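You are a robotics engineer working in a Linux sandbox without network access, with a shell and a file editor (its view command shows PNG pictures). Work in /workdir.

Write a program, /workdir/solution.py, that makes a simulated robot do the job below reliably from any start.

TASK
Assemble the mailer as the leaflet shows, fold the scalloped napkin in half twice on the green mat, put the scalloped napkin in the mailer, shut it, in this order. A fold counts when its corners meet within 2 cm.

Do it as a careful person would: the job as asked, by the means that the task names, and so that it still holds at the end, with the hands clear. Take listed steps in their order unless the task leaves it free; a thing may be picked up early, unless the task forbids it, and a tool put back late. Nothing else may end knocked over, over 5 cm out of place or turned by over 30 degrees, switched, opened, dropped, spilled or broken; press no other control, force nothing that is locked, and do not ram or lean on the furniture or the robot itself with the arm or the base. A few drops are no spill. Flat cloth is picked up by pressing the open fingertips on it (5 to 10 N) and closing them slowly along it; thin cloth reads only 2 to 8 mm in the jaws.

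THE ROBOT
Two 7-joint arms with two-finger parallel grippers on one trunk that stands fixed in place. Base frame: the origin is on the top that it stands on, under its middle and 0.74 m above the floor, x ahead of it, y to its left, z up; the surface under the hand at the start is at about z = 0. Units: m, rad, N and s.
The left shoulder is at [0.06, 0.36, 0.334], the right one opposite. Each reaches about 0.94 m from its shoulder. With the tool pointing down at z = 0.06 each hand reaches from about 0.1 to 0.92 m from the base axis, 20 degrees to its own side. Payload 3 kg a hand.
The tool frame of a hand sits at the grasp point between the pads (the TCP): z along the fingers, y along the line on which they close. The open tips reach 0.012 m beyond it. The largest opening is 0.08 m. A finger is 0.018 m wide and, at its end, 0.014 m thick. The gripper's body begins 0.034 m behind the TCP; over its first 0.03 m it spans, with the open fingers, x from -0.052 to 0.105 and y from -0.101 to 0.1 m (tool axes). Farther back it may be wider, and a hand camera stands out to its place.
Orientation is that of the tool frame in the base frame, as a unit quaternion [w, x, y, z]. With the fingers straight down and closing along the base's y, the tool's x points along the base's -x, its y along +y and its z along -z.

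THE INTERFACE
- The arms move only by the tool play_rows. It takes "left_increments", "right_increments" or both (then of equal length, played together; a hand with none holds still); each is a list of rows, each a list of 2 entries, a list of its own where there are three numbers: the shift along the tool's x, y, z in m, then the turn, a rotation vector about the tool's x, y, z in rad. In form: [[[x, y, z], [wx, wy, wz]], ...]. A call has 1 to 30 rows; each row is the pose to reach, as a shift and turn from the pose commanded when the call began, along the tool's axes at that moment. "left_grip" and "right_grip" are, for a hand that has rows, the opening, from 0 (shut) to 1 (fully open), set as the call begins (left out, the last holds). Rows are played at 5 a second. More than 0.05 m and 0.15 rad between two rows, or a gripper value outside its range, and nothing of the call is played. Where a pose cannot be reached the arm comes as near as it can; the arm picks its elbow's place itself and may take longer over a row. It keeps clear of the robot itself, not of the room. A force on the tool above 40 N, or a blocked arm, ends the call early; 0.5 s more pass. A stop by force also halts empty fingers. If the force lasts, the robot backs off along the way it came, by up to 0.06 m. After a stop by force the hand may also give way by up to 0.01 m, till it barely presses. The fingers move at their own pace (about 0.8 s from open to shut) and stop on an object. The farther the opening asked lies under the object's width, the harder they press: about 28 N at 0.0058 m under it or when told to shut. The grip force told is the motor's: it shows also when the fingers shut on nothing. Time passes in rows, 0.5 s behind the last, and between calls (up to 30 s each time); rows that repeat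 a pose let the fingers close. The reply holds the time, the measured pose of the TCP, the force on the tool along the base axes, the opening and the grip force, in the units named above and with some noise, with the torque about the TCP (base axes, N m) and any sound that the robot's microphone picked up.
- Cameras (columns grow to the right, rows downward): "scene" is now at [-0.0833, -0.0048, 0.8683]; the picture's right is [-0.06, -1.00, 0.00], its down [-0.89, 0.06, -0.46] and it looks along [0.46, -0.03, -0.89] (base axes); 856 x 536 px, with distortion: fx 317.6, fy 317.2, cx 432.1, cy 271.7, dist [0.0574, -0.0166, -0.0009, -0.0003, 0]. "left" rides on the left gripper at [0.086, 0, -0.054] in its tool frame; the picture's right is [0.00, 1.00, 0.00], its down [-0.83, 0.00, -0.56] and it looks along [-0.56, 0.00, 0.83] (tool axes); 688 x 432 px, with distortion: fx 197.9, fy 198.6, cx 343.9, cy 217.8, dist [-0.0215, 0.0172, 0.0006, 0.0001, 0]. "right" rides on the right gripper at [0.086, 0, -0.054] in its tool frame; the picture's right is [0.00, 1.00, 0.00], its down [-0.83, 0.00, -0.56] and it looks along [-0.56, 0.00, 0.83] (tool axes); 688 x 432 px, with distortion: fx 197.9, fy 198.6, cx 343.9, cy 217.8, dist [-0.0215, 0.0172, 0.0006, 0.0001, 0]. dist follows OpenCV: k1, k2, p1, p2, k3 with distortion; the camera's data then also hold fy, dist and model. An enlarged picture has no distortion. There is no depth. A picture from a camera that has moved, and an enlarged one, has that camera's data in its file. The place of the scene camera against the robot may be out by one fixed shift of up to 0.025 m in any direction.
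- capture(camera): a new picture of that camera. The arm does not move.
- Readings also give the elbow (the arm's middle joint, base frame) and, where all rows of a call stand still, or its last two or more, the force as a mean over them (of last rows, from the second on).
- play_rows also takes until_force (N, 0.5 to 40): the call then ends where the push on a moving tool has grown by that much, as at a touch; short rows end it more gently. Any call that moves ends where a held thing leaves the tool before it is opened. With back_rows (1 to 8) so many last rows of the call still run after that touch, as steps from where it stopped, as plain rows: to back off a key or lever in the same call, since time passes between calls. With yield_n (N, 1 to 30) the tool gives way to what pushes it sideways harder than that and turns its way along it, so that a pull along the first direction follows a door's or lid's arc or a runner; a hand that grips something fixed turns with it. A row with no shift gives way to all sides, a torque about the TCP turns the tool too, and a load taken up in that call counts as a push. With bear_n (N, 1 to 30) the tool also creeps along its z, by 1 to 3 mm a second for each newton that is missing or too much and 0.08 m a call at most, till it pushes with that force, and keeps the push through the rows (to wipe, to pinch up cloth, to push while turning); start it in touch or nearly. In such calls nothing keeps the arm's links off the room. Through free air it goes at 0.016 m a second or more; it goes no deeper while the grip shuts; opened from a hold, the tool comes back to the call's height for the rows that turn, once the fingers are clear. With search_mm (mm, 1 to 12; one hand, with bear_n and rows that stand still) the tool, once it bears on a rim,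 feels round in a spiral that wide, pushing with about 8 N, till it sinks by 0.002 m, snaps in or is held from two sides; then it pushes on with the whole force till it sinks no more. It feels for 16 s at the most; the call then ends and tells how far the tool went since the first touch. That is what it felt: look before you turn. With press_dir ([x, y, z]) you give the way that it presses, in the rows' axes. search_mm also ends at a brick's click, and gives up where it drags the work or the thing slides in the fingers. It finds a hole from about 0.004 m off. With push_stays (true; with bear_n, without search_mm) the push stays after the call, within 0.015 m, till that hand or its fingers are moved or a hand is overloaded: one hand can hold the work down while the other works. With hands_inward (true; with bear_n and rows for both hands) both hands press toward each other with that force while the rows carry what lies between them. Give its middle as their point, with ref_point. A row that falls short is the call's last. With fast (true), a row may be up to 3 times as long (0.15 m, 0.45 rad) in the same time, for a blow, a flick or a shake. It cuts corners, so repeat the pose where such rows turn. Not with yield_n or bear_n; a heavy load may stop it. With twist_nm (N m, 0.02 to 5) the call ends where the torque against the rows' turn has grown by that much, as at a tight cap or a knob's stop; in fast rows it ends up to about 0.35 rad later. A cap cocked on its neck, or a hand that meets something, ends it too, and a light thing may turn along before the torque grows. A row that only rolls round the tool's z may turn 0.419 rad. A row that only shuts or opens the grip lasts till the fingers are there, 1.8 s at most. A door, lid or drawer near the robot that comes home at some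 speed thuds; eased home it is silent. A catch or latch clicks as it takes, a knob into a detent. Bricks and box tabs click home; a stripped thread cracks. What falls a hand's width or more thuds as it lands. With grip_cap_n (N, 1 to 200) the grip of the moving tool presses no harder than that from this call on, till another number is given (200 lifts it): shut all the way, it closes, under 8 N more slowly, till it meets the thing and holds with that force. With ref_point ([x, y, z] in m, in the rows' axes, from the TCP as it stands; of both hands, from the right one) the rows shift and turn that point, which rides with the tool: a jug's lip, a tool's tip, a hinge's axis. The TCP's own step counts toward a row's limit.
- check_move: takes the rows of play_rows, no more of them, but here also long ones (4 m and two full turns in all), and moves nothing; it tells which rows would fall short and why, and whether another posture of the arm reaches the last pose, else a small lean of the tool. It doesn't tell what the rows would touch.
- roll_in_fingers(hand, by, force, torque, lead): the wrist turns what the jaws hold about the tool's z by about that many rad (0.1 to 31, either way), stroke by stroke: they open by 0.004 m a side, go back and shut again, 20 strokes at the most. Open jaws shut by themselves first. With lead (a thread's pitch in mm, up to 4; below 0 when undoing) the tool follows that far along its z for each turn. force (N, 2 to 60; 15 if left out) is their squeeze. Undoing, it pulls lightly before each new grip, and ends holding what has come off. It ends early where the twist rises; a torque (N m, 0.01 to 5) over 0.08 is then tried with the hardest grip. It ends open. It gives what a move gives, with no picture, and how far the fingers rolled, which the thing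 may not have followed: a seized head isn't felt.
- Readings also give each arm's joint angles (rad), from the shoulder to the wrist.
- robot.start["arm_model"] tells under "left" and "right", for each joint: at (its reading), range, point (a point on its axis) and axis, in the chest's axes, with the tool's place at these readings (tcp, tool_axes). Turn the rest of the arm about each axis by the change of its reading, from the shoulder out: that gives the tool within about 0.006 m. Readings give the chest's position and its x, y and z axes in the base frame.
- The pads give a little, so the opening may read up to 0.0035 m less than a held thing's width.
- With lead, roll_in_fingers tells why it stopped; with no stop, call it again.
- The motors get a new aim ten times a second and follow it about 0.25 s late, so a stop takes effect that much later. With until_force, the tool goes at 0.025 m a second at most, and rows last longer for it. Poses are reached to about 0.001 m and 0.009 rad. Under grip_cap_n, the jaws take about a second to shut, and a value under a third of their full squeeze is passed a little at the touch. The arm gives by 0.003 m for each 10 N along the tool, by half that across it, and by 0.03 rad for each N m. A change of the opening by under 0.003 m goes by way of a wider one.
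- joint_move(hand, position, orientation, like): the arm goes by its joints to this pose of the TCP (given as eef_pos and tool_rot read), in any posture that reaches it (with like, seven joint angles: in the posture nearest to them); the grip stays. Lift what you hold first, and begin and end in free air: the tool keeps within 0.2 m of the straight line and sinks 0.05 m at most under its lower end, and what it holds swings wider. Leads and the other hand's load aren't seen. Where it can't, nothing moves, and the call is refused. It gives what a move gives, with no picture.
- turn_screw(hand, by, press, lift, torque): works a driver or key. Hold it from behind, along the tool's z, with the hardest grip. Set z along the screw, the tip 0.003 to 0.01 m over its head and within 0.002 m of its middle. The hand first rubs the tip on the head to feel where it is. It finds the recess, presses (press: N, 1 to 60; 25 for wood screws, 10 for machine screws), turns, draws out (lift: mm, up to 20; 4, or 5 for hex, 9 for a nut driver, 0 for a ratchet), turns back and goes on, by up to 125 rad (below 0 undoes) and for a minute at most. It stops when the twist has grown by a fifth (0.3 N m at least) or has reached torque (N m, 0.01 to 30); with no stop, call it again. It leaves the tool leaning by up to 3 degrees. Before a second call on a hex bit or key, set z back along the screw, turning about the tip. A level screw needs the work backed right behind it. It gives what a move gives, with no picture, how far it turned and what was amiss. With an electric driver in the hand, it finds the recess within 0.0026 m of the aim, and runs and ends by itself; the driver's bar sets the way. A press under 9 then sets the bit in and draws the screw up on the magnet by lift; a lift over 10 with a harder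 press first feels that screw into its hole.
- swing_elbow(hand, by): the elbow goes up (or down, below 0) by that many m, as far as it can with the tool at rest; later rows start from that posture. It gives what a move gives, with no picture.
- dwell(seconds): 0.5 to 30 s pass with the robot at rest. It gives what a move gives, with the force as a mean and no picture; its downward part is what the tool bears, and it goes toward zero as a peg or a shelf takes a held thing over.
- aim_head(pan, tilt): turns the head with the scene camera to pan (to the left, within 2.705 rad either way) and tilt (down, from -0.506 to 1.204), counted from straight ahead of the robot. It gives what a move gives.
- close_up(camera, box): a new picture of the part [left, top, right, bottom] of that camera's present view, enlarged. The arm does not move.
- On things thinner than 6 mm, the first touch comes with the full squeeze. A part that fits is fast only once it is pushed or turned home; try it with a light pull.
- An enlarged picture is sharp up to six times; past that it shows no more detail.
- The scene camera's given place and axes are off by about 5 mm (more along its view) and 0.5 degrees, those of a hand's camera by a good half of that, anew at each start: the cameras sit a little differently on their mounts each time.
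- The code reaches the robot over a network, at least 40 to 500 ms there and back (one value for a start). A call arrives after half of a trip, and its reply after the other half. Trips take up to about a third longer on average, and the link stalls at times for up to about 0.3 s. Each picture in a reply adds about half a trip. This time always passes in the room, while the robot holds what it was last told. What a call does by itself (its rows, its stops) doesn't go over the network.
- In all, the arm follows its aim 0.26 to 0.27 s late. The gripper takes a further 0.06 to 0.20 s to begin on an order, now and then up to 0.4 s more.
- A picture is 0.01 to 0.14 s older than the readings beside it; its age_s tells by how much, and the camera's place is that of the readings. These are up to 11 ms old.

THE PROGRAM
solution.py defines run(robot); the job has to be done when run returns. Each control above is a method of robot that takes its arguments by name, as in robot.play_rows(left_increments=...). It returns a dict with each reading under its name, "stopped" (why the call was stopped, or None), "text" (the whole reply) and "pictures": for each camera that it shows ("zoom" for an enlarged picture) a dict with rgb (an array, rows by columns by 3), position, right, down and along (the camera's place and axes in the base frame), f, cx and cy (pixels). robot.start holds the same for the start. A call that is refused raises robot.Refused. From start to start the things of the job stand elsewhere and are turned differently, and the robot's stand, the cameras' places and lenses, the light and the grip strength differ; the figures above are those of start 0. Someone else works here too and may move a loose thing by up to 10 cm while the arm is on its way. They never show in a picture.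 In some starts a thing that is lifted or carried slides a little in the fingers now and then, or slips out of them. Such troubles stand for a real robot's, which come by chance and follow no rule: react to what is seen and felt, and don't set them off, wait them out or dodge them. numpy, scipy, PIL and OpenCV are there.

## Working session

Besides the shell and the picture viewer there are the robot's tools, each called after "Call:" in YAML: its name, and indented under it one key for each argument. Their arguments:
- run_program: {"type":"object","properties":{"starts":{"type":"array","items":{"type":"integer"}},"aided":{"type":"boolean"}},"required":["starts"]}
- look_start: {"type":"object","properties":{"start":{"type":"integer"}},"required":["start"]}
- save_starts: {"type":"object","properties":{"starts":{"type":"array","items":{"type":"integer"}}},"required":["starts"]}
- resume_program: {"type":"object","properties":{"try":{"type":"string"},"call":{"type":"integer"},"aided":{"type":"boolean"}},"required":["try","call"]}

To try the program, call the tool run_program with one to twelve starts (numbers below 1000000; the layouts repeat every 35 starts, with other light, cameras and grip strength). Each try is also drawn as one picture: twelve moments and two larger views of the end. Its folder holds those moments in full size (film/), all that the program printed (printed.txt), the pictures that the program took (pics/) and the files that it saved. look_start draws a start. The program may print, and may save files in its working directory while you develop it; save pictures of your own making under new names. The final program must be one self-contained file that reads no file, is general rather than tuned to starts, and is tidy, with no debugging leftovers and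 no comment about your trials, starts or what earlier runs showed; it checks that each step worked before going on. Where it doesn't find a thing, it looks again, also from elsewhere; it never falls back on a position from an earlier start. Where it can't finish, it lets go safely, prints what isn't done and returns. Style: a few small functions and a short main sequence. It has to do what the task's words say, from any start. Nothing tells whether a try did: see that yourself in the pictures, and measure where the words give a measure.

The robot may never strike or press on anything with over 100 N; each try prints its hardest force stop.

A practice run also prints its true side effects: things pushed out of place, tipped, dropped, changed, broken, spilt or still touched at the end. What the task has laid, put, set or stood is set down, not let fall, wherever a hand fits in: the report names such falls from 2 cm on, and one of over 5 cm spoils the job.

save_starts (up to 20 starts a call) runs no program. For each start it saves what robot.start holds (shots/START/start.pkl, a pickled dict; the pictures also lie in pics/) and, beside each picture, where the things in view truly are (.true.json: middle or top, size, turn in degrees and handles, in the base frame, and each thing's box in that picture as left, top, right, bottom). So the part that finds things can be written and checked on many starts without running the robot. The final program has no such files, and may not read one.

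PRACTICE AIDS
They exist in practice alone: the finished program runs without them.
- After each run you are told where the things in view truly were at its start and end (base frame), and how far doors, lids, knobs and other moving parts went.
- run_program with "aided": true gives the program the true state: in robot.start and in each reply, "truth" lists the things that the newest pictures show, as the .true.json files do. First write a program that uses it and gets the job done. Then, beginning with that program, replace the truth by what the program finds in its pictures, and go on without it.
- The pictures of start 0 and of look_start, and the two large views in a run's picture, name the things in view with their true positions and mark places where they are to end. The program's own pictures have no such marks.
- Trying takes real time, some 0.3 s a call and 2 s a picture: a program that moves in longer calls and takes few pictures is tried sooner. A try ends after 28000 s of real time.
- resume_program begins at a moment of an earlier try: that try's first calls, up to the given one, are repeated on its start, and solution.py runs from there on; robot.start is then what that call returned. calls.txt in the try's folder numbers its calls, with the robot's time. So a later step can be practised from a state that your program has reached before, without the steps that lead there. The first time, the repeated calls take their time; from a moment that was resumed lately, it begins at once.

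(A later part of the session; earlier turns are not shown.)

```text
truly, at the end (base frame, m): mailer middle [0.394, -0.209, 0.002], turned 87.0 degrees; scalloped napkin middle [0.383, 0.223, 0.009], its own corners [[0.443, 0.172, 0.009], [0.441, 0.166, 0.004], [0.442, 0.168, 0.005], [0.442, 0.172, 0.007]], 23% lying open; green mat top [0.37, 0.23, 0.003], turned -90.0 degrees; mailer inside top [0.39, -0.209, 0.003], turned 87.0 degrees; mailer leaflet middle [0.631, 0.242, 0.133], turned -88.0 degrees; round seal middle [0.437, 0.525, 0.05], turned -90.0 degrees; mailer right inner wall middle [0.404, -0.033, 0.002], turned to 0.0 degrees (shut 90.0, open 0.0); mailer right wall top middle [0.402, -0.059, 0.002], turned to 0.0 degrees (shut 90.0, open 0.0); seal block middle [0.465, 0.525, 0.025], turned -90.0 degrees; mailer right back ear middle [0.292, -0.07, 0.002], turned to 0.0 degrees (shut 90.0, open 0.0); teal hemmed napkin middle [0.294, 0.536, 0.002], its own corners [[0.229, 0.593, 0.001], [0.228, 0.588, 0.002], [0.233, 0.589, 0.003], [0.234, 0.591, 0.003]], 27% lying open; mailer right outer wall middle [0.401, -0.087, 0.002], turned to 0.0 degrees (shut 90.0, open 0.0); mailer right front ear middle [0.511, -0.081, 0.002], turned to -0.0 degrees (shut 90.0, open 0.0); purple hemmed napkin middle [0.454, 0.681, 0.002], its own corners [[0.391, 0.741, 0.001], [0.39, 0.735, 0.002], [0.395, 0.736, 0.003], [0.395, 0.738, 0.003]], 27% lying open; green hemmed napkin middle [0.289, 0.696, 0.002], its own corners [[0.231, 0.76, 0.001], [0.229, 0.754, 0.002], [0.234, 0.755, 0.003], [0.235, 0.757, 0.003]], 27% lying open; mailer right lid wing middle [0.175, -0.093, 0.002], turned to 0.0 degrees (shut 90.0, open 0.0)
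truly, parts that move: mailer front wall turns from 90 (shut) to 0 (open) degrees: 0 at the start, 0 to 0 on the way, 0 at the end; mailer left front ear turns from 90 (shut) to 0 (open) degrees: -0 at the start, -0 to -0 on the way, -0 at the end; mailer left outer wall turns from 90 (shut) to 0 (open) degrees: 0 at the start, 0 to 0 on the way, 0 at the end; mailer right front ear turns from 90 (shut) to 0 (open) degrees: -0 at the start, -0 to -0 on the way, -0 at the end; mailer left wall top turns from 90 (shut) to 0 (open) degrees: 0 at the start, 0 to 0 on the way, 0 at the end; mailer left inner wall turns from 90 (shut) to 0 (open) degrees: 0 at the start, 0 to 0 on the way, 0 at the end; mailer right outer wall turns from 90 (shut) to 0 (open) degrees: 0 at the start, 0 to 0 on the way, 0 at the end; mailer right wall top turns from 90 (shut) to 0 (open) degrees: 0 at the start, 0 to 0 on the way, 0 at the end
mat err [3. 1.] leaflet [ 2. -2.] skew [20.396  5.62  -5.203] 30s

#28 size[247,250] spread[5,4] yaw2 true[[-247,245],[-248,0],[-1,-2],[0,242]] span349 rw1.7 el [0.09 0.09 0.51] lw1.8 
#66 size[128,249] spread[4,3] yaw2 true[[2,245],[1,0],[-1,0],[-1,245]] span245 el [0.13 0.09 0.51] lw2.6 
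#93 size[129,134] spread[5,2] yaw-2 true[[-6,1],[-3,6],[-5,0],[-2,-1]] span7 
#98 size[128,132] spread[4,3] yaw-2 true[[-7,2],[-4,7],[-6,1],[-4,0]] span7 
  a 1 0[[3,5],[1,-1],[3,-2]]8 rw3.4 G[[3,0],[0,-5],[3,-2]]6 L[[1,-5],[1,-4],[3,0]]6 R[[1,-5],[1,-4],[3,0]]6 
#130 size[125,129] spread[3,4] yaw-6 true[[-1,5],[0,1],[0,2],[2,6]] span5 
  a 2 0[[1,-5],[1,-4],[3,0]]6 rw6.1 G[[5,-6],[3,-7],[5,-2]]9 L[[-5,-8],[-4,-6],[-3,-6]]11 R[[-5,-7],[-3,-6],[-2,-3]]10 
#160 size[134,125] spread[3,-1] yaw6 true[[-4,2],[-10,-5],[-8,-4],[-7,-1]] span9 
  a 0 0[[-5,-7],[-3,-6],[-2,-3]]10 rw5.8 G[[-2,-1],[-1,-1],[1,2]]5 L[[-3,-5],[-1,-3],[-2,1]]8 R[[-2,-6],[-1,-4],[-1,0]]8 stops

start 22: the program ran to its end; ended at 329 s after 202 calls; force stops 0; side effects: none; picture: runs/069_start22/film.png
truly, at the start (base frame, m): mailer middle [0.241, -0.179, 0.002], turned -144.0 degrees; scalloped napkin middle [0.366, 0.279, 0.003], its own corners [[0.237, 0.401, 0.004], [0.243, 0.156, 0.004], [0.49, 0.161, 0.004], [0.484, 0.405, 0.004]], 100% lying open; green mat top [0.37, 0.28, 0.003], turned -90.0 degrees; mailer inside top [0.244, -0.182, 0.003], turned -144.0 degrees; mailer leaflet middle [0.637, 0.284, 0.133], turned -89.0 degrees; mailer left back ear middle [0.414, -0.188, 0.002], turned to 0.0 degrees (shut 90.0, open 0.0); mailer left lid wing middle [0.458, -0.299, 0.002], turned to 0.0 degrees (shut 90.0, open 0.0); mailer left inner wall middle [0.384, -0.075, 0.002], turned to 0.0 degrees (shut 90.0, open 0.0); round seal middle [0.437, 0.575, 0.05], turned -90.0 degrees; mailer left wall top middle [0.362, -0.091, 0.002], turned to 0.0 degrees (shut 90.0, open 0.0); seal block middle [0.465, 0.575, 0.025], turned -90.0 degrees; mailer left outer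 wall middle [0.34, -0.107, 0.002], turned to 0.0 degrees (shut 90.0, open 0.0); mailer lid middle [0.371, -0.356, 0.002], turned to 0.0 degrees (shut 90.0, open 0.0); mailer back wall middle [0.306, -0.268, 0.002], turned to -0.0 degrees (shut 90.0, open 0.0); mailer tuck flap middle [0.433, -0.441, 0.002], turned to 0.0 degrees (shut 90.0, open 0.0); mailer left front ear middle [0.285, -0.012, 0.002], turned to -0.0 degrees (shut 90.0, open 0.0)
truly, at the end (base frame, m): mailer middle [0.241, -0.179, 0.002], turned -144.0 degrees; scalloped napkin middle [0.376, 0.255, 0.012], its own corners [[0.434, 0.211, 0.013], [0.437, 0.207, 0.004], [0.437, 0.216, 0.005], [0.442, 0.213, 0.008]], 21% lying open; green mat top [0.37, 0.28, 0.003], turned -90.0 degrees; mailer inside top [0.244, -0.182, 0.003], turned -144.0 degrees; mailer leaflet middle [0.637, 0.284, 0.133], turned -89.0 degrees; round seal middle [0.437, 0.575, 0.05], turned -90.0 degrees; seal block middle [0.465, 0.575, 0.025], turned -90.0 degrees; mailer left front ear middle [0.285, -0.012, 0.002], turned to -0.0 degrees (shut 90.0, open 0.0); teal hemmed napkin middle [0.294, 0.586, 0.002], its own corners [[0.229, 0.643, 0.001], [0.228, 0.638, 0.002], [0.233, 0.639, 0.003], [0.234, 0.641, 0.003]], 27% lying open; mailer left inner wall middle [0.384, -0.075, 0.002], turned to 0.0 degrees (shut 90.0, open 0.0); mailer left wall top middle [0.362, -0.091, 0.002], turned to 0.0 degrees (shut 90.0, open 0.0); purple hemmed napkin middle [0.454, 0.731, 0.002], its own corners [[0.391, 0.791, 0.001], [0.39, 0.785, 0.002], [0.395, 0.786, 0.003], [0.395, 0.788, 0.003]], 27% lying open; green hemmed napkin middle [0.289, 0.746, 0.002], its own corners [[0.231, 0.81, 0.001], [0.229, 0.804, 0.002], [0.234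, 0.805, 0.003], [0.235, 0.807, 0.003]], 27% lying open; mailer left outer wall middle [0.34, -0.107, 0.002], turned to 0.0 degrees (shut 90.0, open 0.0); mailer front wall middle [0.176, -0.09, 0.002], turned to 0.0 degrees (shut 90.0, open 0.0)
truly, parts that move: mailer left back ear turns from 90 (shut) to 0 (open) degrees: 0 at the start, 0 to 0 on the way, 0 at the end; mailer left lid wing turns from 90 (shut) to 0 (open) degrees: 0 at the start, 0 to 0 on the way, 0 at the end; mailer left inner wall turns from 90 (shut) to 0 (open) degrees: 0 at the start, 0 to 0 on the way, 0 at the end; mailer left wall top turns from 90 (shut) to 0 (open) degrees: 0 at the start, 0 to 0 on the way, 0 at the end; mailer left outer wall turns from 90 (shut) to 0 (open) degrees: 0 at the start, 0 to 0 on the way, 0 at the end; mailer lid turns from 90 (shut) to 0 (open) degrees: 0 at the start, 0 to 0 on the way, 0 at the end; mailer back wall turns from 90 (shut) to 0 (open) degrees: -0 at the start, -0 to -0 on the way, -0 at the end; mailer tuck flap turns from 90 (shut) to 0 (open) degrees: 0 at the start, 0 to 0 on the way, 0 at the end
mat err [1. 1.] leaflet [-6.  2.] skew [-23.764   8.936  -1.478] 31s

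#28 size[252,251] spread[4,4] yaw2 true[[-246,249],[-249,4],[-1,1],[1,245]] span349 rw0.0 rw6.1 el [0.14 0.1  0.52] lw1.8 
#73 size[118,259] spread[4,10] yaw1 true[[2,254],[7,9],[0,3],[6,246]] span252 el [0.16 0.1  0.51] lw2.7 
#100 size[132,135] spread[12,10] yaw-2 true[[-14,6],[-5,20],[-12,11],[-5,8]] span17 
#105 size[132,138] spread[14,10] yaw-3 true[[-14,3],[-5,17],[-12,8],[-5,5]] span17 
  b 1 0[[9,14],[2,5],[9,2]]19 rw3.7 G[[11,12],[3,3],[9,0]]19 L[[4,5],[0,2],[7,0]]11 R[[4,5],[0,3],[7,0]]11 
#141 size[131,123] spread[7,8] yaw-6 true[[-9,1],[-5,6],[-9,4],[-2,1]] span8 
  b 2 0[[4,5],[0,3],[7,0]]11 rw5.9 G[[11,15],[5,3],[11,-1]]21 L[[11,-5],[11,6],[14,0]]16 R[[2,-9],[2,4],[8,0]]13 
#173 size[135,124] spread[18,-3] yaw4 true[[-13,-1],[-11,-10],[-10,3],[-5,-1]] span13 
  b 0 0[[2,-9],[2,4],[8,0]]13 rw6.3 G[[9,-3],[8,7],[12,2]]13 L[[8,-5],[7,7],[11,3]]12 R[[3,-4],[3,5],[8,2]]10 stops

start 10: the program ran to its end; ended at 324 s after 210 calls; force stops 0; side effects: post napkin is still touched; picture: runs/069_start10/film.png
truly, at the start (base frame, m): mailer middle [0.39, -0.248, 0.002], turned 137.0 degrees; scalloped napkin middle [0.366, 0.179, 0.003], its own corners [[0.237, 0.301, 0.004], [0.243, 0.056, 0.004], [0.49, 0.061, 0.004], [0.484, 0.305, 0.004]], 100% lying open; green mat top [0.37, 0.18, 0.003], turned -90.0 degrees; mailer inside top [0.388, -0.251, 0.003], turned 137.0 degrees; mailer leaflet middle [0.634, 0.227, 0.133], turned -87.0 degrees; mailer left outer wall middle [0.479, -0.332, 0.002], turned to 0.0 degrees (shut 90.0, open 0.0); mailer left wall top middle [0.499, -0.351, 0.002], turned to 0.0 degrees (shut 90.0, open 0.0); mailer left inner wall middle [0.519, -0.37, 0.002], turned to 0.0 degrees (shut 90.0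, open 0.0); mailer left front ear middle [0.563, -0.261, 0.002], turned to -0.0 degrees (shut 90.0, open 0.0); mailer front wall middle [0.466, -0.168, 0.002], turned to 0.0 degrees (shut 90.0, open 0.0); mailer left back ear middle [0.412, -0.42, 0.002], turned to 0.0 degrees (shut 90.0, open 0.0); mailer back wall middle [0.314, -0.329, 0.002], turned to -0.0 degrees (shut 90.0, open 0.0); mailer right outer wall middle [0.301, -0.164, 0.002], turned to 0.0 degrees (shut 90.0, open 0.0); seal block middle [0.465, 0.475, 0.025], turned -90.0 degrees; round seal middle [0.437, 0.475, 0.05], turned -90.0 degrees; mailer right front ear middle [0.368, -0.077, 0.002], turned to -0.0 degrees (shut 90.0, open 0.0)
truly, at the end (base frame, m): mailer middle [0.39, -0.248, 0.002], turned 137.0 degrees; scalloped napkin middle [0.379, 0.147, 0.03], its own corners [[0.408, 0.123, 0.008], [0.446, 0.121, 0.006], [0.429, 0.08, 0.004], [0.412, 0.101, 0.008]], 20% lying open; mailer inside top [0.388, -0.251, 0.003], turned 137.0 degrees; mailer right front ear middle [0.368, -0.077, 0.002], turned to -0.0 degrees (shut 90.0, open 0.0); mailer leaflet middle [0.634, 0.227, 0.133], turned -87.0 degrees; seal block middle [0.465, 0.475, 0.025], turned -90.0 degrees; mailer right inner wall middle [0.262, -0.127, 0.002], turned to 0.0 degrees (shut 90.0, open 0.0); mailer right wall top middle [0.282, -0.145, 0.002], turned to 0.0 degrees (shut 90.0, open 0.0); teal hemmed napkin middle [0.294, 0.486, 0.002], its own corners [[0.229, 0.543, 0.001], [0.228, 0.538, 0.002], [0.233, 0.539, 0.003], [0.234, 0.541, 0.003]], 27% lying open; mailer right outer wall middle [0.301, -0.164, 0.002], turned to 0.0 degrees (shut 90.0, open 0.0); mailer front wall middle [0.466, -0.168, 0.002],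 turned to 0.0 degrees (shut 90.0, open 0.0); mailer right back ear middle [0.218, -0.236, 0.002], turned to 0.0 degrees (shut 90.0, open 0.0)
truly, parts that move: mailer left outer wall turns from 90 (shut) to 0 (open) degrees: 0 at the start, 0 to 0 on the way, 0 at the end; mailer left wall top turns from 90 (shut) to 0 (open) degrees: 0 at the start, 0 to 0 on the way, 0 at the end; mailer left inner wall turns from 90 (shut) to 0 (open) degrees: 0 at the start, 0 to 0 on the way, 0 at the end; mailer left front ear turns from 90 (shut) to 0 (open) degrees: -0 at the start, -0 to -0 on the way, -0 at the end; mailer front wall turns from 90 (shut) to 0 (open) degrees: 0 at the start, 0 to 0 on the way, 0 at the end; mailer left back ear turns from 90 (shut) to 0 (open) degrees: 0 at the start, 0 to 0 on the way, 0 at the end; mailer back wall turns from 90 (shut) to 0 (open) degrees: -0 at the start, -0 to -0 on the way, -0 at the end; mailer right outer wall turns from 90 (shut) to 0 (open) degrees: 0 at the start, 0 to 0 on the way, 0 at the end
mat err [3. 1.] leaflet [-1. -1.] skew [ 6.616  9.391 -1.498] 31s

#30 size[240,250] spread[-6,-7] yaw1 true[[-236,236],[-236,-9],[11,-10],[11,234]] span349 rw1.3 el [0.06 0.09 0.52] lw1.7 
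#67 size[116,254] spread[-7,-7] yaw-1 true[[-15,246],[-1,1],[11,-8],[9,237]] span256 rw7.1 folding the napkin: the fingers did not get all layers of the napkin

#91 size[119,247] spread[-7,-7] yaw-4 true[[-24,218],[-1,2],[11,-7],[-9,220]] span228 rw3.0 
#116 size[124,118] spread[4,21] yaw-10 true[[-20,49],[-9,8],[4,0],[-5,17]] span54 
#118 size[124,118] spread[4,21] yaw-10 true[[-20,49],[-9,8],[4,0],[-5,17]] span54 
  c 1 0[[4,-42],[15,-52],[9,-34]]54 rw6.1 G[[-6,-44],[9,-55],[10,-29]]56 L[[15,-28],[1,-61],[5,-36]]61 R[[16,-26],[2,-59],[4,-38]]59 
#150 size[129,134] spread[6,36] yaw-18 true[[-17,56],[6,36],[3,0],[-2,21]] span59 
  c 2 0[[16,-26],[2,-59],[4,-38]]59 r!w3.8 G[[14,-27],[1,-58],[3,-39]]58 L[[17,-21],[3,-58],[3,-35]]58 R[[17,-19],[2,-55],[-1,-40]]55 
#182 size[124,129] spread[3,29] yaw-11 true[[-11,54],[9,39],[1,1],[-4,15]] span55 
  c 0 0[[17,-19],[2,-55],[-1,-40]]55 rw4.4 G[[18,-20],[3,-57],[2,-37]]57 L[[19,-20],[1,-62],[3,-45]]62 R[[38,-2],[21,-43],[4,-22]]48 stops #165 gather:11

start 27: the program ran to its end; ended at 350 s after 208 calls; force stops 0; side effects: post napkin is still touched; picture: runs/069_start27/film.png
truly, at the start (base frame, m): mailer middle [0.336, -0.11, 0.002], turned 179.0 degrees; scalloped napkin middle [0.366, 0.229, 0.003], its own corners [[0.238, 0.35, 0.004], [0.243, 0.106, 0.004], [0.49, 0.11, 0.004], [0.484, 0.355, 0.004]], 100% lying open; green mat top [0.37, 0.23, 0.003], turned -90.0 degrees; mailer inside top [0.336, -0.114, 0.003], turned 179.0 degrees; mailer left inner wall middle [0.513, -0.113, 0.002], turned to 0.0 degrees (shut 90.0, open 0.0); mailer leaflet middle [0.64, 0.265, 0.133], turned -89.0 degrees; mailer left wall top middle [0.486, -0.113, 0.002], turned to 0.0 degrees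 (shut 90.0, open 0.0); mailer left back ear middle [0.468, -0.222, 0.002], turned to 0.0 degrees (shut 90.0, open 0.0); mailer left outer wall middle [0.458, -0.112, 0.002], turned to 0.0 degrees (shut 90.0, open 0.0); round seal middle [0.437, 0.525, 0.05], turned -90.0 degrees; seal block middle [0.465, 0.525, 0.025], turned -90.0 degrees; mailer left front ear middle [0.472, -0.003, 0.002], turned to -0.0 degrees (shut 90.0, open 0.0); mailer left lid wing middle [0.436, -0.337, 0.002], turned to 0.0 degrees (shut 90.0, open 0.0); mailer back wall middle [0.334, -0.221, 0.002], turned to -0.0 degrees (shut 90.0, open 0.0); mailer lid middle [0.332, -0.33, 0.002], turned to 0.0 degrees (shut 90.0, open 0.0); mailer front wall middle [0.338, 0.0, 0.002], turned to 0.0 degrees (shut 90.0, open 0.0)
truly, at the end (base frame, m): mailer middle [0.336, -0.11, 0.002], turned 179.0 degrees; scalloped napkin middle [0.365, 0.223, 0.031], its own corners [[0.429, 0.184, 0.011], [0.395, 0.193, 0.004], [0.402, 0.194, 0.004], [0.419, 0.182, 0.005]], 14% lying open; green mat top [0.37, 0.23, 0.003], turned -90.0 degrees; mailer inside top [0.336, -0.114, 0.003], turned 179.0 degrees; mailer front wall middle [0.338, 0.0, 0.002], turned to 0.0 degrees (shut 90.0, open 0.0); round seal middle [0.437, 0.525, 0.05], turned -90.0 degrees; mailer right front ear middle [0.204, 0.001, 0.002], turned to -0.0 degrees (shut 90.0, open 0.0); mailer left front ear middle [0.472, -0.003, 0.002], turned to -0.0 degrees (shut 90.0, open 0.0); mailer leaflet middle [0.64, 0.265, 0.133], turned -89.0 degrees; seal block middle [0.465, 0.525, 0.025], turned -90.0 degrees; teal hemmed napkin middle [0.295, 0.535, 0.002], its own corners [[0.229, 0.593, 0.001], [0.228, 0.588, 0.002], [0.233, 0.588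, 0.003], [0.234, 0.591, 0.003]], 27% lying open; purple hemmed napkin middle [0.455, 0.68, 0.002], its own corners [[0.391, 0.741, 0.001], [0.39, 0.735, 0.002], [0.395, 0.736, 0.003], [0.396, 0.738, 0.003]], 27% lying open; green hemmed napkin middle [0.29, 0.696, 0.002], its own corners [[0.231, 0.76, 0.001], [0.229, 0.754, 0.002], [0.234, 0.755, 0.003], [0.235, 0.757, 0.003]], 27% lying open; mailer right outer wall middle [0.213, -0.108, 0.002], turned to 0.0 degrees (shut 90.0, open 0.0); mailer left outer wall middle [0.458, -0.112, 0.002], turned to 0.0 degrees (shut 90.0, open 0.0); mailer right wall top middle [0.186, -0.108, 0.002], turned to 0.0 degrees (shut 90.0, open 0.0)
truly, parts that move: mailer left inner wall turns from 90 (shut) to 0 (open) degrees: 0 at the start, 0 to 0 on the way, 0 at the end; mailer left wall top turns from 90 (shut) to 0 (open) degrees: 0 at the start, 0 to 0 on the way, 0 at the end; mailer left back ear turns from 90 (shut) to 0 (open) degrees: 0 at the start, 0 to 0 on the way, 0 at the end; mailer left outer wall turns from 90 (shut) to 0 (open) degrees: 0 at the start, 0 to 0 on the way, 0 at the end; mailer left front ear turns from 90 (shut) to 0 (open) degrees: -0 at the start, -0 to -0 on the way, -0 at the end; mailer left lid wing turns from 90 (shut) to 0 (open) degrees: 0 at the start, 0 to 0 on the way, 0 at the end; mailer back wall turns from 90 (shut) to 0 (open) degrees: -0 at the start, -0 to -0 on the way, -0 at the end; mailer lid turns from 90 (shut) to 0 (open) degrees: 0 at the start, 0 to 0 on the way, 0 at the end
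mat err [1. 1.] leaflet [-9.  5.] skew [-5.319 20.561  2.041] 28s

#28 size[252,250] spread[4,6] yaw1 true[[-248,246],[-249,2],[-2,0],[-1,245]] span348 rw1.8 el [0.09 0.08 0.5 ] lw1.4 
#66 size[115,257] spread[4,5] yaw0 true[[-1,253],[3,7],[0,3],[0,247]] span250 el [0.13 0.09 0.51] lw2.9 
#93 size[129,138] spread[11,6] yaw-4 true[[-11,6],[-7,18],[-10,11],[-8,5]] span13 
#98 size[129,141] spread[9,15] yaw-6 true[[-8,5],[-4,17],[-8,10],[-5,4]] span13 
  d 1 0[[5,12],[1,5],[3,-1]]18 rw3.2 G[[6,13],[3,5],[2,0]]17 L[[-19,2],[-8,8],[-9,-2]]21 R[[-14,2],[-5,11],[-4,0]]17 
#137 size[137,115] spread[6,-3] yaw10 true[[-4,2],[-18,7],[-7,14],[-8,3]] span14 
  d 2 0[[-14,2],[-5,11],[-4,0]]17 rw2.8 G[[-15,1],[-4,8],[-3,-1]]18 L[[-26,10],[-15,15],[-15,3]]29 R[[-29,5],[-18,10],[-17,-1]]30 
#175 size[126,106] spread[6,1] yaw4 true[[-4,2],[-33,9],[-22,13],[-21,2]] span29 
  d 0 0[[-29,5],[-18,10],[-17,-1]]30 rw2.9 G[[-25,2],[-16,9],[-13,-2]]26 L[[-34,6],[-27,7],[-12,-4]]35 R[[-34,9],[-27,10],[-10,-2]]36 stops

start 4: the program ran to its end; ended at 198 s after 138 calls; force stops 0; side effects: none; picture: runs/069_start4/film.png
truly, at the start (base frame, m): mailer middle [0.274, -0.28, 0.002], turned -156.0 degrees; scalloped napkin middle [0.316, 0.129, 0.003], its own corners [[0.187, 0.251, 0.004], [0.193, 0.006, 0.004], [0.44, 0.011, 0.004], [0.434, 0.255, 0.004]], 100% lying open; green mat top [0.32, 0.13, 0.003], turned -90.0 degrees; mailer inside top [0.275, -0.283, 0.003], turned -156.0 degrees; mailer leaflet middle [0.594, 0.118, 0.133], turned -89.0 degrees; mailer left lid wing middle [0.46, -0.443, 0.002], turned to 0.0 degrees (shut 90.0, open 0.0); mailer left back ear middle [0.44, -0.325, 0.002], turned to 0.0 degrees (shut 90.0, open 0.0); mailer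 left inner wall middle [0.435, -0.208, 0.002], turned to 0.0 degrees (shut 90.0, open 0.0); mailer left wall top middle [0.411, -0.219, 0.002], turned to 0.0 degrees (shut 90.0, open 0.0); mailer lid middle [0.362, -0.48, 0.002], turned to 0.0 degrees (shut 90.0, open 0.0); mailer left outer wall middle [0.386, -0.23, 0.002], turned to 0.0 degrees (shut 90.0, open 0.0); mailer back wall middle [0.318, -0.381, 0.002], turned to -0.0 degrees (shut 90.0, open 0.0); mailer tuck flap middle [0.405, -0.577, 0.002], turned to 0.0 degrees (shut 90.0, open 0.0); mailer left front ear middle [0.352, -0.125, 0.002], turned to -0.0 degrees (shut 90.0, open 0.0); mailer right lid wing middle [0.269, -0.528, 0.002], turned to 0.0 degrees (shut 90.0, open 0.0)
truly, at the end (base frame, m): mailer middle [0.274, -0.28, 0.002], turned -156.0 degrees; scalloped napkin middle [0.366, 0.033, 0.009], its own corners [[0.413, -0.021, 0.019], [0.421, -0.001, 0.004], [0.422, -0.02, 0.004], [0.44, -0.031, 0.004]], 26% lying open; green mat top [0.32, 0.13, 0.003], turned -90.0 degrees; mailer inside top [0.275, -0.283, 0.003], turned -156.0 degrees; round seal middle [0.387, 0.425, 0.05], turned -90.0 degrees; seal block middle [0.415, 0.425, 0.025], turned -90.0 degrees; mailer leaflet middle [0.594, 0.118, 0.133], turned -89.0 degrees; mailer left front ear middle [0.352, -0.125, 0.002], turned to -0.0 degrees (shut 90.0, open 0.0); teal hemmed napkin middle [0.244, 0.436, 0.002], its own corners [[0.179, 0.493, 0.001], [0.178, 0.488, 0.002], [0.183, 0.489, 0.003], [0.184, 0.491, 0.003]], 27% lying open; purple hemmed napkin middle [0.404, 0.581, 0.002], its own corners [[0.341, 0.641, 0.001], [0.34, 0.635, 0.002], [0.345, 0.636, 0.003], [0.345, 0.638, 0.003]], 27% lying open; mailer front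 wall middle [0.229, -0.179, 0.002], turned to 0.0 degrees (shut 90.0, open 0.0); green hemmed napkin middle [0.239, 0.596, 0.002], its own corners [[0.181, 0.66, 0.001], [0.179, 0.654, 0.002], [0.184, 0.655, 0.003], [0.185, 0.657, 0.003]], 27% lying open; mailer left inner wall middle [0.435, -0.208, 0.002], turned to 0.0 degrees (shut 90.0, open 0.0); mailer left wall top middle [0.411, -0.219, 0.002], turned to 0.0 degrees (shut 90.0, open 0.0); mailer left outer wall middle [0.386, -0.23, 0.002], turned to 0.0 degrees (shut 90.0, open 0.0)
truly, parts that move: mailer left lid wing turns from 90 (shut) to 0 (open) degrees: 0 at the start, 0 to 0 on the way, 0 at the end; mailer left back ear turns from 90 (shut) to 0 (open) degrees: 0 at the start, 0 to 0 on the way, 0 at the end; mailer left inner wall turns from 90 (shut) to 0 (open) degrees: 0 at the start, 0 to 0 on the way, 0 at the end; mailer left wall top turns from 90 (shut) to 0 (open) degrees: 0 at the start, 0 to 0 on the way, 0 at the end; mailer lid turns from 90 (shut) to 0 (open) degrees: 0 at the start, 0 to 0 on the way, 0 at the end; mailer left outer wall turns from 90 (shut) to 0 (open) degrees: 0 at the start, 0 to 0 on the way, 0 at the end; mailer back wall turns from 90 (shut) to 0 (open) degrees: -0 at the start, -0 to -0 on the way, -0 at the end; mailer tuck flap turns from 90 (shut) to 0 (open) degrees: 0 at the start, 0 to 0 on the way, 0 at the end
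mat err [-1.  1.] leaflet [-15.   0.] skew [-7.024 -6.46   9.83 ] 26s

#30 size[246,259] spread[4,-7] yaw5 true[[-235,257],[-249,12],[-3,-3],[11,240]] span349 rw1.6 el [0.   0.13 0.56] lw1.6 
#66 size[126,263] spread[3,2] yaw3 true[[-28,258],[-2,16],[-3,-4],[1,241]] span264 rw2.2 folding the napkin: the fingers did not get all layers of the napkin

#89 size[123,249] spread[4,4] yaw2 true[[-31,238],[-1,17],[-2,-3],[-4,240]] span244 rw2.4 folding the napkin: the fingers did not get all layers of the napkin

#112 size[129,255] spread[3,-6] yaw5 true[[-15,229],[0,17],[-2,-2],[6,239]] span241 rw2.6 
#138 size[129,127] spread[34,8] yaw0 true[[-14,9],[-6,29],[-5,10],[13,-1]] span36 
FAILED the corners of the napkin do not meet
stops

start 6: the program ran to its end; ended at 293 s after 217 calls; force stops 0; side effects: none; picture: runs/069_start6/film.png
truly, at the start (base frame, m): mailer middle [0.263, -0.292, 0.002], turned 84.0 degrees; scalloped napkin middle [0.316, 0.079, 0.003], its own corners [[0.188, 0.2, 0.004], [0.193, -0.044, 0.004], [0.44, -0.04, 0.004], [0.434, 0.205, 0.004]], 100% lying open; green mat top [0.32, 0.08, 0.003], turned -90.0 degrees; mailer inside top [0.259, -0.292, 0.003], turned 84.0 degrees; mailer leaflet middle [0.599, 0.01, 0.133], turned -90.0 degrees; mailer front wall middle [0.373, -0.304, 0.002], turned to 0.0 degrees (shut 90.0, open 0.0); mailer left front ear middle [0.358, -0.437, 0.002], turned to -0.0 degrees (shut 90.0, open 0.0); mailer right front ear middle [0.386, -0.171, 0.002], turned to -0.0 degrees (shut 90.0, open 0.0); mailer left outer wall middle [0.25, -0.414, 0.002], turned to 0.0 degrees (shut 90.0, open 0.0); mailer right inner wall middle [0.281, -0.117, 0.002], turned to 0.0 degrees (shut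 90.0, open 0.0); mailer left wall top middle [0.247, -0.442, 0.002], turned to 0.0 degrees (shut 90.0, open 0.0); mailer right wall top middle [0.279, -0.143, 0.002], turned to 0.0 degrees (shut 90.0, open 0.0); mailer left inner wall middle [0.245, -0.468, 0.002], turned to 0.0 degrees (shut 90.0, open 0.0); mailer right outer wall middle [0.276, -0.171, 0.002], turned to 0.0 degrees (shut 90.0, open 0.0); mailer back wall middle [0.153, -0.281, 0.002], turned to -0.0 degrees (shut 90.0, open 0.0)
truly, at the end (base frame, m): mailer middle [0.263, -0.292, 0.002], turned 84.0 degrees; scalloped napkin middle [0.331, 0.069, 0.013], its own corners [[0.4, 0.029, 0.006], [0.39, 0.051, 0.004], [0.39, 0.042, 0.004], [0.4, 0.032, 0.004]], 20% lying open; green mat top [0.32, 0.08, 0.003], turned -90.0 degrees; mailer inside top [0.259, -0.292, 0.003], turned 84.0 degrees; mailer right inner wall middle [0.281, -0.117, 0.002], turned to 0.0 degrees (shut 90.0, open 0.0); mailer right wall top middle [0.279, -0.143, 0.002], turned to 0.0 degrees (shut 90.0, open 0.0); round seal middle [0.387, 0.375, 0.05], turned -90.0 degrees; mailer right outer wall middle [0.276, -0.171, 0.002], turned to 0.0 degrees (shut 90.0, open 0.0); mailer right front ear middle [0.386, -0.171, 0.002], turned to -0.0 degrees (shut 90.0, open 0.0); mailer leaflet middle [0.599, 0.01, 0.133], turned -90.0 degrees; mailer right back ear middle [0.168, -0.148, 0.002], turned to 0.0 degrees (shut 90.0, open 0.0); seal block middle [0.415, 0.375, 0.025], turned -90.0 degrees; teal hemmed napkin middle [0.245, 0.385, 0.002], its own corners [[0.179, 0.443, 0.001], [0.178, 0.438, 0.002], [0.183, 0.438, 0.003], [0.184, 0.441, 0.003]], 27% lying open; purple hemmed napkin middle [0.405, 0.53, 0.002], its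 own corners [[0.341, 0.591, 0.001], [0.34, 0.585, 0.002], [0.345, 0.586, 0.003], [0.346, 0.588, 0.003]], 27% lying open; mailer right lid wing middle [0.05, -0.165, 0.002], turned to 0.0 degrees (shut 90.0, open 0.0); mailer front wall middle [0.373, -0.304, 0.002], turned to 0.0 degrees (shut 90.0, open 0.0)
truly, parts that move: mailer front wall turns from 90 (shut) to 0 (open) degrees: 0 at the start, 0 to 0 on the way, 0 at the end; mailer left front ear turns from 90 (shut) to 0 (open) degrees: -0 at the start, -0 to -0 on the way, -0 at the end; mailer right front ear turns from 90 (shut) to 0 (open) degrees: -0 at the start, -0 to -0 on the way, -0 at the end; mailer left outer wall turns from 90 (shut) to 0 (open) degrees: 0 at the start, 0 to 0 on the way, 0 at the end; mailer right inner wall turns from 90 (shut) to 0 (open) degrees: 0 at the start, 0 to 0 on the way, 0 at the end; mailer left wall top turns from 90 (shut) to 0 (open) degrees: 0 at the start, 0 to 0 on the way, 0 at the end; mailer right wall top turns from 90 (shut) to 0 (open) degrees: 0 at the start, 0 to 0 on the way, 0 at the end; mailer left inner wall turns from 90 (shut) to 0 (open) degrees: 0 at the start, 0 to 0 on the way, 0 at the end
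mat err [1. 1.] leaflet [-18.   0.] skew [-10.349  15.138   1.326] 27s

#30 size[251,250] spread[4,3] yaw1 true[[-245,246],[-246,2],[1,-1],[2,245]] span348 el [ 0.31 -0.35  0.54] rw1.7 el [0.   0.13 0.56] lw1.6 
#71 size[117,258] spread[4,5] yaw0 true[[0,246],[3,1],[-1,0],[-3,244]] span246 rw2.3 folding the napkin: the fingers did not get all layers of the napkin

#95 size[121,257] spread[4,9] yaw2 true[[-13,240],[5,2],[1,0],[-7,239]] span240 rw2.5 
#122 size[142,138] spread[10,1] yaw5 true[[-12,15],[-15,28],[-20,24],[-11,11]] span17 
#124 size[141,137] spread[7,2] yaw4 true[[-11,11],[-14,25],[-18,21],[-9,8]] span17 
  b 2 0[[-4,13],[-8,9],[2,-3]]25 rw3.3 G[[-5,14],[-8,11],[1,-1]]18 L[[-4,11],[-8,9],[0,-1]]15 R[[-3,12],[-7,11],[1,0]]16 
#157 size[137,123] spread[4,-1] yaw5 true[[-4,4],[-6,16],[-10,15],[-3,4]] span14 
  b 0 0[[-3,12],[-7,11],[1,0]]16 rw6.8 G[[-1,16],[-5,14],[3,3]]16 L[[-3,28],[-5,23],[6,11]]28 R[[-7,22],[-9,16],[2,4]]23 
#186 size[136,116] spread[4,-7] yaw11 true[[2,0],[-1,23],[-4,18],[4,4]] span23 
  b 1 0[[-7,22],[-9,16],[2,4]]23 rw7.7 G[[-7,31],[-7,21],[4,9]]32 L[[-8,30],[-8,21],[3,10]]31 R[[-10,22],[-10,13],[0,3]]24 stops

start 7: the program ran to its end; ended at 311 s after 226 calls; force stops 0; side effects: none; picture: runs/069_start7/film.png
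truly, at the start (base frame, m): mailer middle [0.352, -0.278, 0.002], turned 118.0 degrees; scalloped napkin middle [0.316, 0.129, 0.003], its own corners [[0.187, 0.251, 0.004], [0.193, 0.006, 0.004], [0.44, 0.011, 0.004], [0.434, 0.255, 0.004]], 100% lying open; green mat top [0.32, 0.13, 0.003], turned -90.0 degrees; mailer inside top [0.348, -0.28, 0.003], turned 118.0 degrees; mailer leaflet middle [0.582, 0.169, 0.133], turned -87.0 degrees; mailer left front ear middle [0.511, -0.345, 0.002], turned to -0.0 degrees (shut 90.0, open 0.0); mailer left outer wall middle [0.41, -0.386, 0.002], turned to 0.0 degrees (shut 90.0, open 0.0); mailer left wall top middle [0.422, -0.41, 0.002], turned to 0.0 degrees (shut 90.0, open 0.0); mailer left inner wall middle [0.435, -0.434, 0.002], turned to 0.0 degrees (shut 90.0, open 0.0); mailer front wall middle [0.449, -0.226, 0.002], turned to 0.0 degrees (shut 90.0, open 0.0); mailer left back ear middle [0.318, -0.447, 0.002], turned to 0.0 degrees (shut 90.0, open 0.0); mailer back wall middle [0.254, -0.33, 0.002], turned to -0.0 degrees (shut 90.0, open 0.0); mailer right front ear middle [0.386, -0.108, 0.002], turned to -0.0 degrees (shut 90.0, open 0.0); mailer right outer wall middle [0.295, -0.17, 0.002], turned to 0.0 degrees (shut 90.0, open 0.0); round seal middle [0.387, 0.425, 0.05], turned -90.0 degrees; seal block middle [0.415, 0.425, 0.025], turned -90.0 degrees
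truly, at the end (base frame, m): mailer middle [0.352, -0.278, 0.002], turned 118.0 degrees; scalloped napkin middle [0.31, 0.104, 0.011], its own corners [[0.361, 0.041, 0.017], [0.355, 0.055, 0.004], [0.36, 0.048, 0.004], [0.363, 0.04, 0.011]], 22% lying open; green mat top [0.32, 0.13, 0.003], turned -90.0 degrees; mailer inside top [0.348, -0.28, 0.003], turned 118.0 degrees; mailer right inner wall middle [0.269, -0.122, 0.002], turned to 0.0 degrees (shut 90.0, open 0.0); mailer right front ear middle [0.386, -0.108, 0.002], turned to -0.0 degrees (shut 90.0, open 0.0); mailer right wall top middle [0.282, -0.146, 0.002], turned to 0.0 degrees (shut 90.0, open 0.0); mailer right outer wall middle [0.295, -0.17, 0.002], turned to 0.0 degrees (shut 90.0, open 0.0); seal block middle [0.415, 0.425, 0.025], turned -90.0 degrees; mailer leaflet middle [0.582, 0.169, 0.133], turned -87.0 degrees; mailer right back ear middle [0.193, -0.211, 0.002], turned to 0.0 degrees (shut 90.0, open 0.0); teal hemmed napkin middle [0.244, 0.436, 0.002], its own corners [[0.179, 0.493, 0.001], [0.178, 0.488, 0.002], [0.183, 0.489, 0.003], [0.184, 0.491, 0.003]], 27% lying open; purple hemmed napkin middle [0.404, 0.581, 0.002], its own corners [[0.341, 0.641, 0.001], [0.34, 0.635, 0.002], [0.345, 0.636, 0.003], [0.345, 0.638, 0.003]], 27% lying open; mailer front wall middle [0.449, -0.226, 0.002], turned to 0.0 degrees (shut 90.0, open 0.0); green hemmed napkin middle [0.239, 0.596, 0.002], its own corners [[0.181, 0.66, 0.001], [0.179, 0.654, 0.002], [0.184, 0.655, 0.003], [0.185, 0.657, 0.003]], 27% lying open; mailer right lid wing middle [0.104, -0.291, 0.002], turned to 0.0 degrees (shut 90.0, open 0.0)
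truly, parts that move: mailer left front ear turns from 90 (shut) to 0 (open) degrees: -0 at the start, -0 to -0 on the way, -0 at the end; mailer left outer wall turns from 90 (shut) to 0 (open) degrees: 0 at the start, 0 to 0 on the way, 0 at the end; mailer left wall top turns from 90 (shut) to 0 (open) degrees: 0 at the start, 0 to 0 on the way, 0 at the end; mailer left inner wall turns from 90 (shut) to 0 (open) degrees: 0 at the start, 0 to 0 on the way, 0 at the end; mailer front wall turns from 90 (shut) to 0 (open) degrees: 0 at the start, 0 to 0 on the way, 0 at the end; mailer left back ear turns from 90 (shut) to 0 (open) degrees: 0 at the start, 0 to 0 on the way, 0 at the end; mailer back wall turns from 90 (shut) to 0 (open) degrees: -0 at the start, -0 to -0 on the way, -0 at the end; mailer right front ear turns from 90 (shut) to 0 (open) degrees: -0 at the start, -0 to -0 on the way, -0 at the end
mat err [-1.  1.] leaflet [-3.  1.] skew [-3.013 -4.904  9.868] 29s

#30 size[252,250] spread[4,4] yaw2 true[[-248,248],[-249,3],[-1,1],[-1,245]] span349 rw1.6 el [0.01 0.12 0.55] lw1.3 
#74 size[117,258] spread[4,8] yaw1 true[[0,251],[1,5],[-5,-1],[1,243]] span252 rw2.4 folding the napkin: the fingers did not get all layers of the napkin

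#100 size[119,257] spread[4,4] yaw0 true[[-17,243],[0,5],[-5,-1],[-7,240]] span244 rw2.8 
#126 size[124,143] spread[8,5] yaw-4 true[[-11,4],[-6,22],[-8,15],[-11,4]] span19 
#128 size[124,144] spread[7,5] yaw-5 true[[-9,5],[-4,23],[-7,16],[-9,5]] span19 
  c 2 0[[6,18],[3,11],[0,0]]22 el [ 0.36 -0.37  0.47] rw3.5 G[[11,18],[8,11],[5,0]]23 L[[9,16],[7,9],[4,-1]]22 R[[12,17],[9,10],[6,0]]24 
#162 size[117,138] spread[5,8] yaw-9 true[[-11,2],[-2,20],[-4,13],[-5,3]] span21 
  c 0 0[[12,17],[9,10],[6,0]]24 rw3.8 G[[10,17],[7,10],[4,0]]21 L[[-3,17],[1,10],[2,0]]20 R[[-2,15],[2,8],[2,-1]]21 
#193 size[118,132] spread[4,13] yaw-7 true[[-8,3],[-12,17],[-7,11],[-6,2]] span16 
  c 1 0[[-2,15],[2,8],[2,-1]]21 rw3.6 G[[1,15],[5,8],[3,-2]]19 L[[-7,16],[-2,9],[2,0]]20 R[[-6,14],[-1,7],[2,-1]]20 stops

start 20: the program ran to its end; ended at 322 s after 222 calls; force stops 7, the hardest at 40 N; side effects: none; picture: runs/069_start20/film.png
truly, at the start (base frame, m): mailer middle [0.293, -0.359, 0.002], turned -87.0 degrees; scalloped napkin middle [0.316, 0.029, 0.003], its own corners [[0.188, 0.151, 0.004], [0.194, -0.094, 0.004], [0.44, -0.089, 0.004], [0.434, 0.155, 0.004]], 100% lying open; green mat top [0.32, 0.03, 0.003], turned -90.0 degrees; mailer inside top [0.297, -0.358, 0.003], turned -87.0 degrees; mailer leaflet middle [0.595, 0.052, 0.133], turned -90.0 degrees; mailer right back ear middle [0.409, -0.487, 0.002], turned to 0.0 degrees (shut 90.0, open 0.0); mailer right lid wing middle [0.523, -0.451, 0.002], turned to 0.0 degrees (shut 90.0, open 0.0); mailer back wall middle [0.403, -0.353, 0.002], turned to -0.0 degrees (shut 90.0, open 0.0); mailer right outer wall middle [0.299, -0.481, 0.002], turned to 0.0 degrees (shut 90.0, open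 0.0); mailer right wall top middle [0.301, -0.508, 0.002], turned to 0.0 degrees (shut 90.0, open 0.0); mailer lid middle [0.512, -0.347, 0.002], turned to 0.0 degrees (shut 90.0, open 0.0); mailer right inner wall middle [0.302, -0.535, 0.002], turned to 0.0 degrees (shut 90.0, open 0.0); mailer left lid wing middle [0.512, -0.242, 0.002], turned to 0.0 degrees (shut 90.0, open 0.0); mailer left back ear middle [0.395, -0.219, 0.002], turned to 0.0 degrees (shut 90.0, open 0.0); mailer tuck flap middle [0.617, -0.342, 0.002], turned to 0.0 degrees (shut 90.0, open 0.0); mailer left inner wall middle [0.284, -0.182, 0.002], turned to 0.0 degrees (shut 90.0, open 0.0)
truly, at the end (base frame, m): mailer middle [0.293, -0.359, 0.002], turned -87.0 degrees; scalloped napkin middle [0.307, 0.016, 0.019], its own corners [[0.383, 0.004, 0.005], [0.359, 0.017, 0.004], [0.359, 0.003, 0.004], [0.374, -0.008, 0.006]], 17% lying open; green mat top [0.32, 0.03, 0.003], turned -90.0 degrees; mailer inside top [0.297, -0.358, 0.003], turned -87.0 degrees; mailer left inner wall middle [0.284, -0.182, 0.002], turned to 0.0 degrees (shut 90.0, open 0.0); mailer left wall top middle [0.285, -0.209, 0.002], turned to 0.0 degrees (shut 90.0, open 0.0); mailer left outer wall middle [0.287, -0.236, 0.002], turned to 0.0 degrees (shut 90.0, open 0.0); mailer left back ear middle [0.395, -0.219, 0.002], turned to 0.0 degrees (shut 90.0, open 0.0); mailer left front ear middle [0.177, -0.231, 0.002], turned to -0.0 degrees (shut 90.0, open 0.0); mailer leaflet middle [0.595, 0.052, 0.133], turned -90.0 degrees; mailer left lid wing middle [0.512, -0.242, 0.002], turned to 0.0 degrees (shut 90.0, open 0.0); mailer back wall middle [0.403, -0.353, 0.002], turned to -0.0 degrees (shut 90.0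, open 0.0); mailer front wall middle [0.183, -0.364, 0.002], turned to 0.0 degrees (shut 90.0, open 0.0)
truly, parts that move: mailer right back ear turns from 90 (shut) to 0 (open) degrees: 0 at the start, 0 to 0 on the way, 0 at the end; mailer right lid wing turns from 90 (shut) to 0 (open) degrees: 0 at the start, 0 to 0 on the way, 0 at the end; mailer back wall turns from 90 (shut) to 0 (open) degrees: -0 at the start, -0 to -0 on the way, -0 at the end; mailer right outer wall turns from 90 (shut) to 0 (open) degrees: 0 at the start, 0 to 0 on the way, 0 at the end; mailer right wall top turns from 90 (shut) to 0 (open) degrees: 0 at the start, 0 to 0 on the way, 0 at the end; mailer lid turns from 90 (shut) to 0 (open) degrees: 0 at the start, 0 to 0 on the way, 0 at the end; mailer right inner wall turns from 90 (shut) to 0 (open) degrees: 0 at the start, 0 to 0 on the way, 0 at the end; mailer left lid wing turns from 90 (shut) to 0 (open) degrees: 0 at the start, 0 to 0 on the way, 0 at the end
mat err [ 1. -1.] leaflet [-14.   2.] skew [ 8.914 12.561  6.132] 31s

#32 size[252,250] spread[5,4] yaw2 true[[-245,250],[-246,5],[0,3],[1,247]] span348 el [ 0.27 -0.31  0.58] rw1.4 el [0.32 0.37 0.53] l!!w0.0 el [0.33 0.37 0.52] l!!w1.8 
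#82 size[117,255] spread[4,4] yaw2 true[[-1,248],[-1,4],[-2,2],[1,246]] span246 rw2.6 
#108 size[135,142] spread[11,18] yaw-2 true[[-8,13],[-11,29],[-11,20],[-6,11]] span18 
#110 size[135,143] spread[11,19] yaw-2 true[[-8,13],[-11,29],[-11,20],[-6,11]] span18 
  d 2 0[[-2,16],[-3,7],[2,-2]]19 el [-0.06 -0.1   0.5 ] rw3.3 G[[-3,15],[-4,6],[1,-4]]20 L[[-32,25],[-32,16],[-24,-2]]41 R[[-31,26],[-31,17],[-22,-1]]40 
#148 size[123,122] spread[6,16] yaw-1 true[[0,2],[-31,27],[-31,18],[-22,0]] span40 
  d 0 0[[-31,26],[-31,17],[-22,-1]]40 el [-0.04 -0.11  0.52] r!w2.9 G[[-31,22],[-31,13],[-22,-5]]38 L[[-23,19],[-27,8],[-20,-11]]30 R[[-22,24],[-26,13],[-19,-6]]33 
#184 size[126,122] spread[4,6] yaw6 true[[1,1],[-15,24],[-19,12],[-11,-5]] span30 
  d 1 0[[-18,21],[-21,9],[-11,-8]]30 el [-0.04 -0.12  0.53] r!!w3.2 G[[-16,19],[-19,7],[-8,-9]]29 L[[-28,16],[-28,2],[-15,-14]]33 R[[-24,13],[-24,-1],[-9,-12]]29 stops #55 touch:6 #57 gather:11 #67 touch:6 #69 gather:11 #160 gather:11 #199 gather:11 #205 gather:11
```

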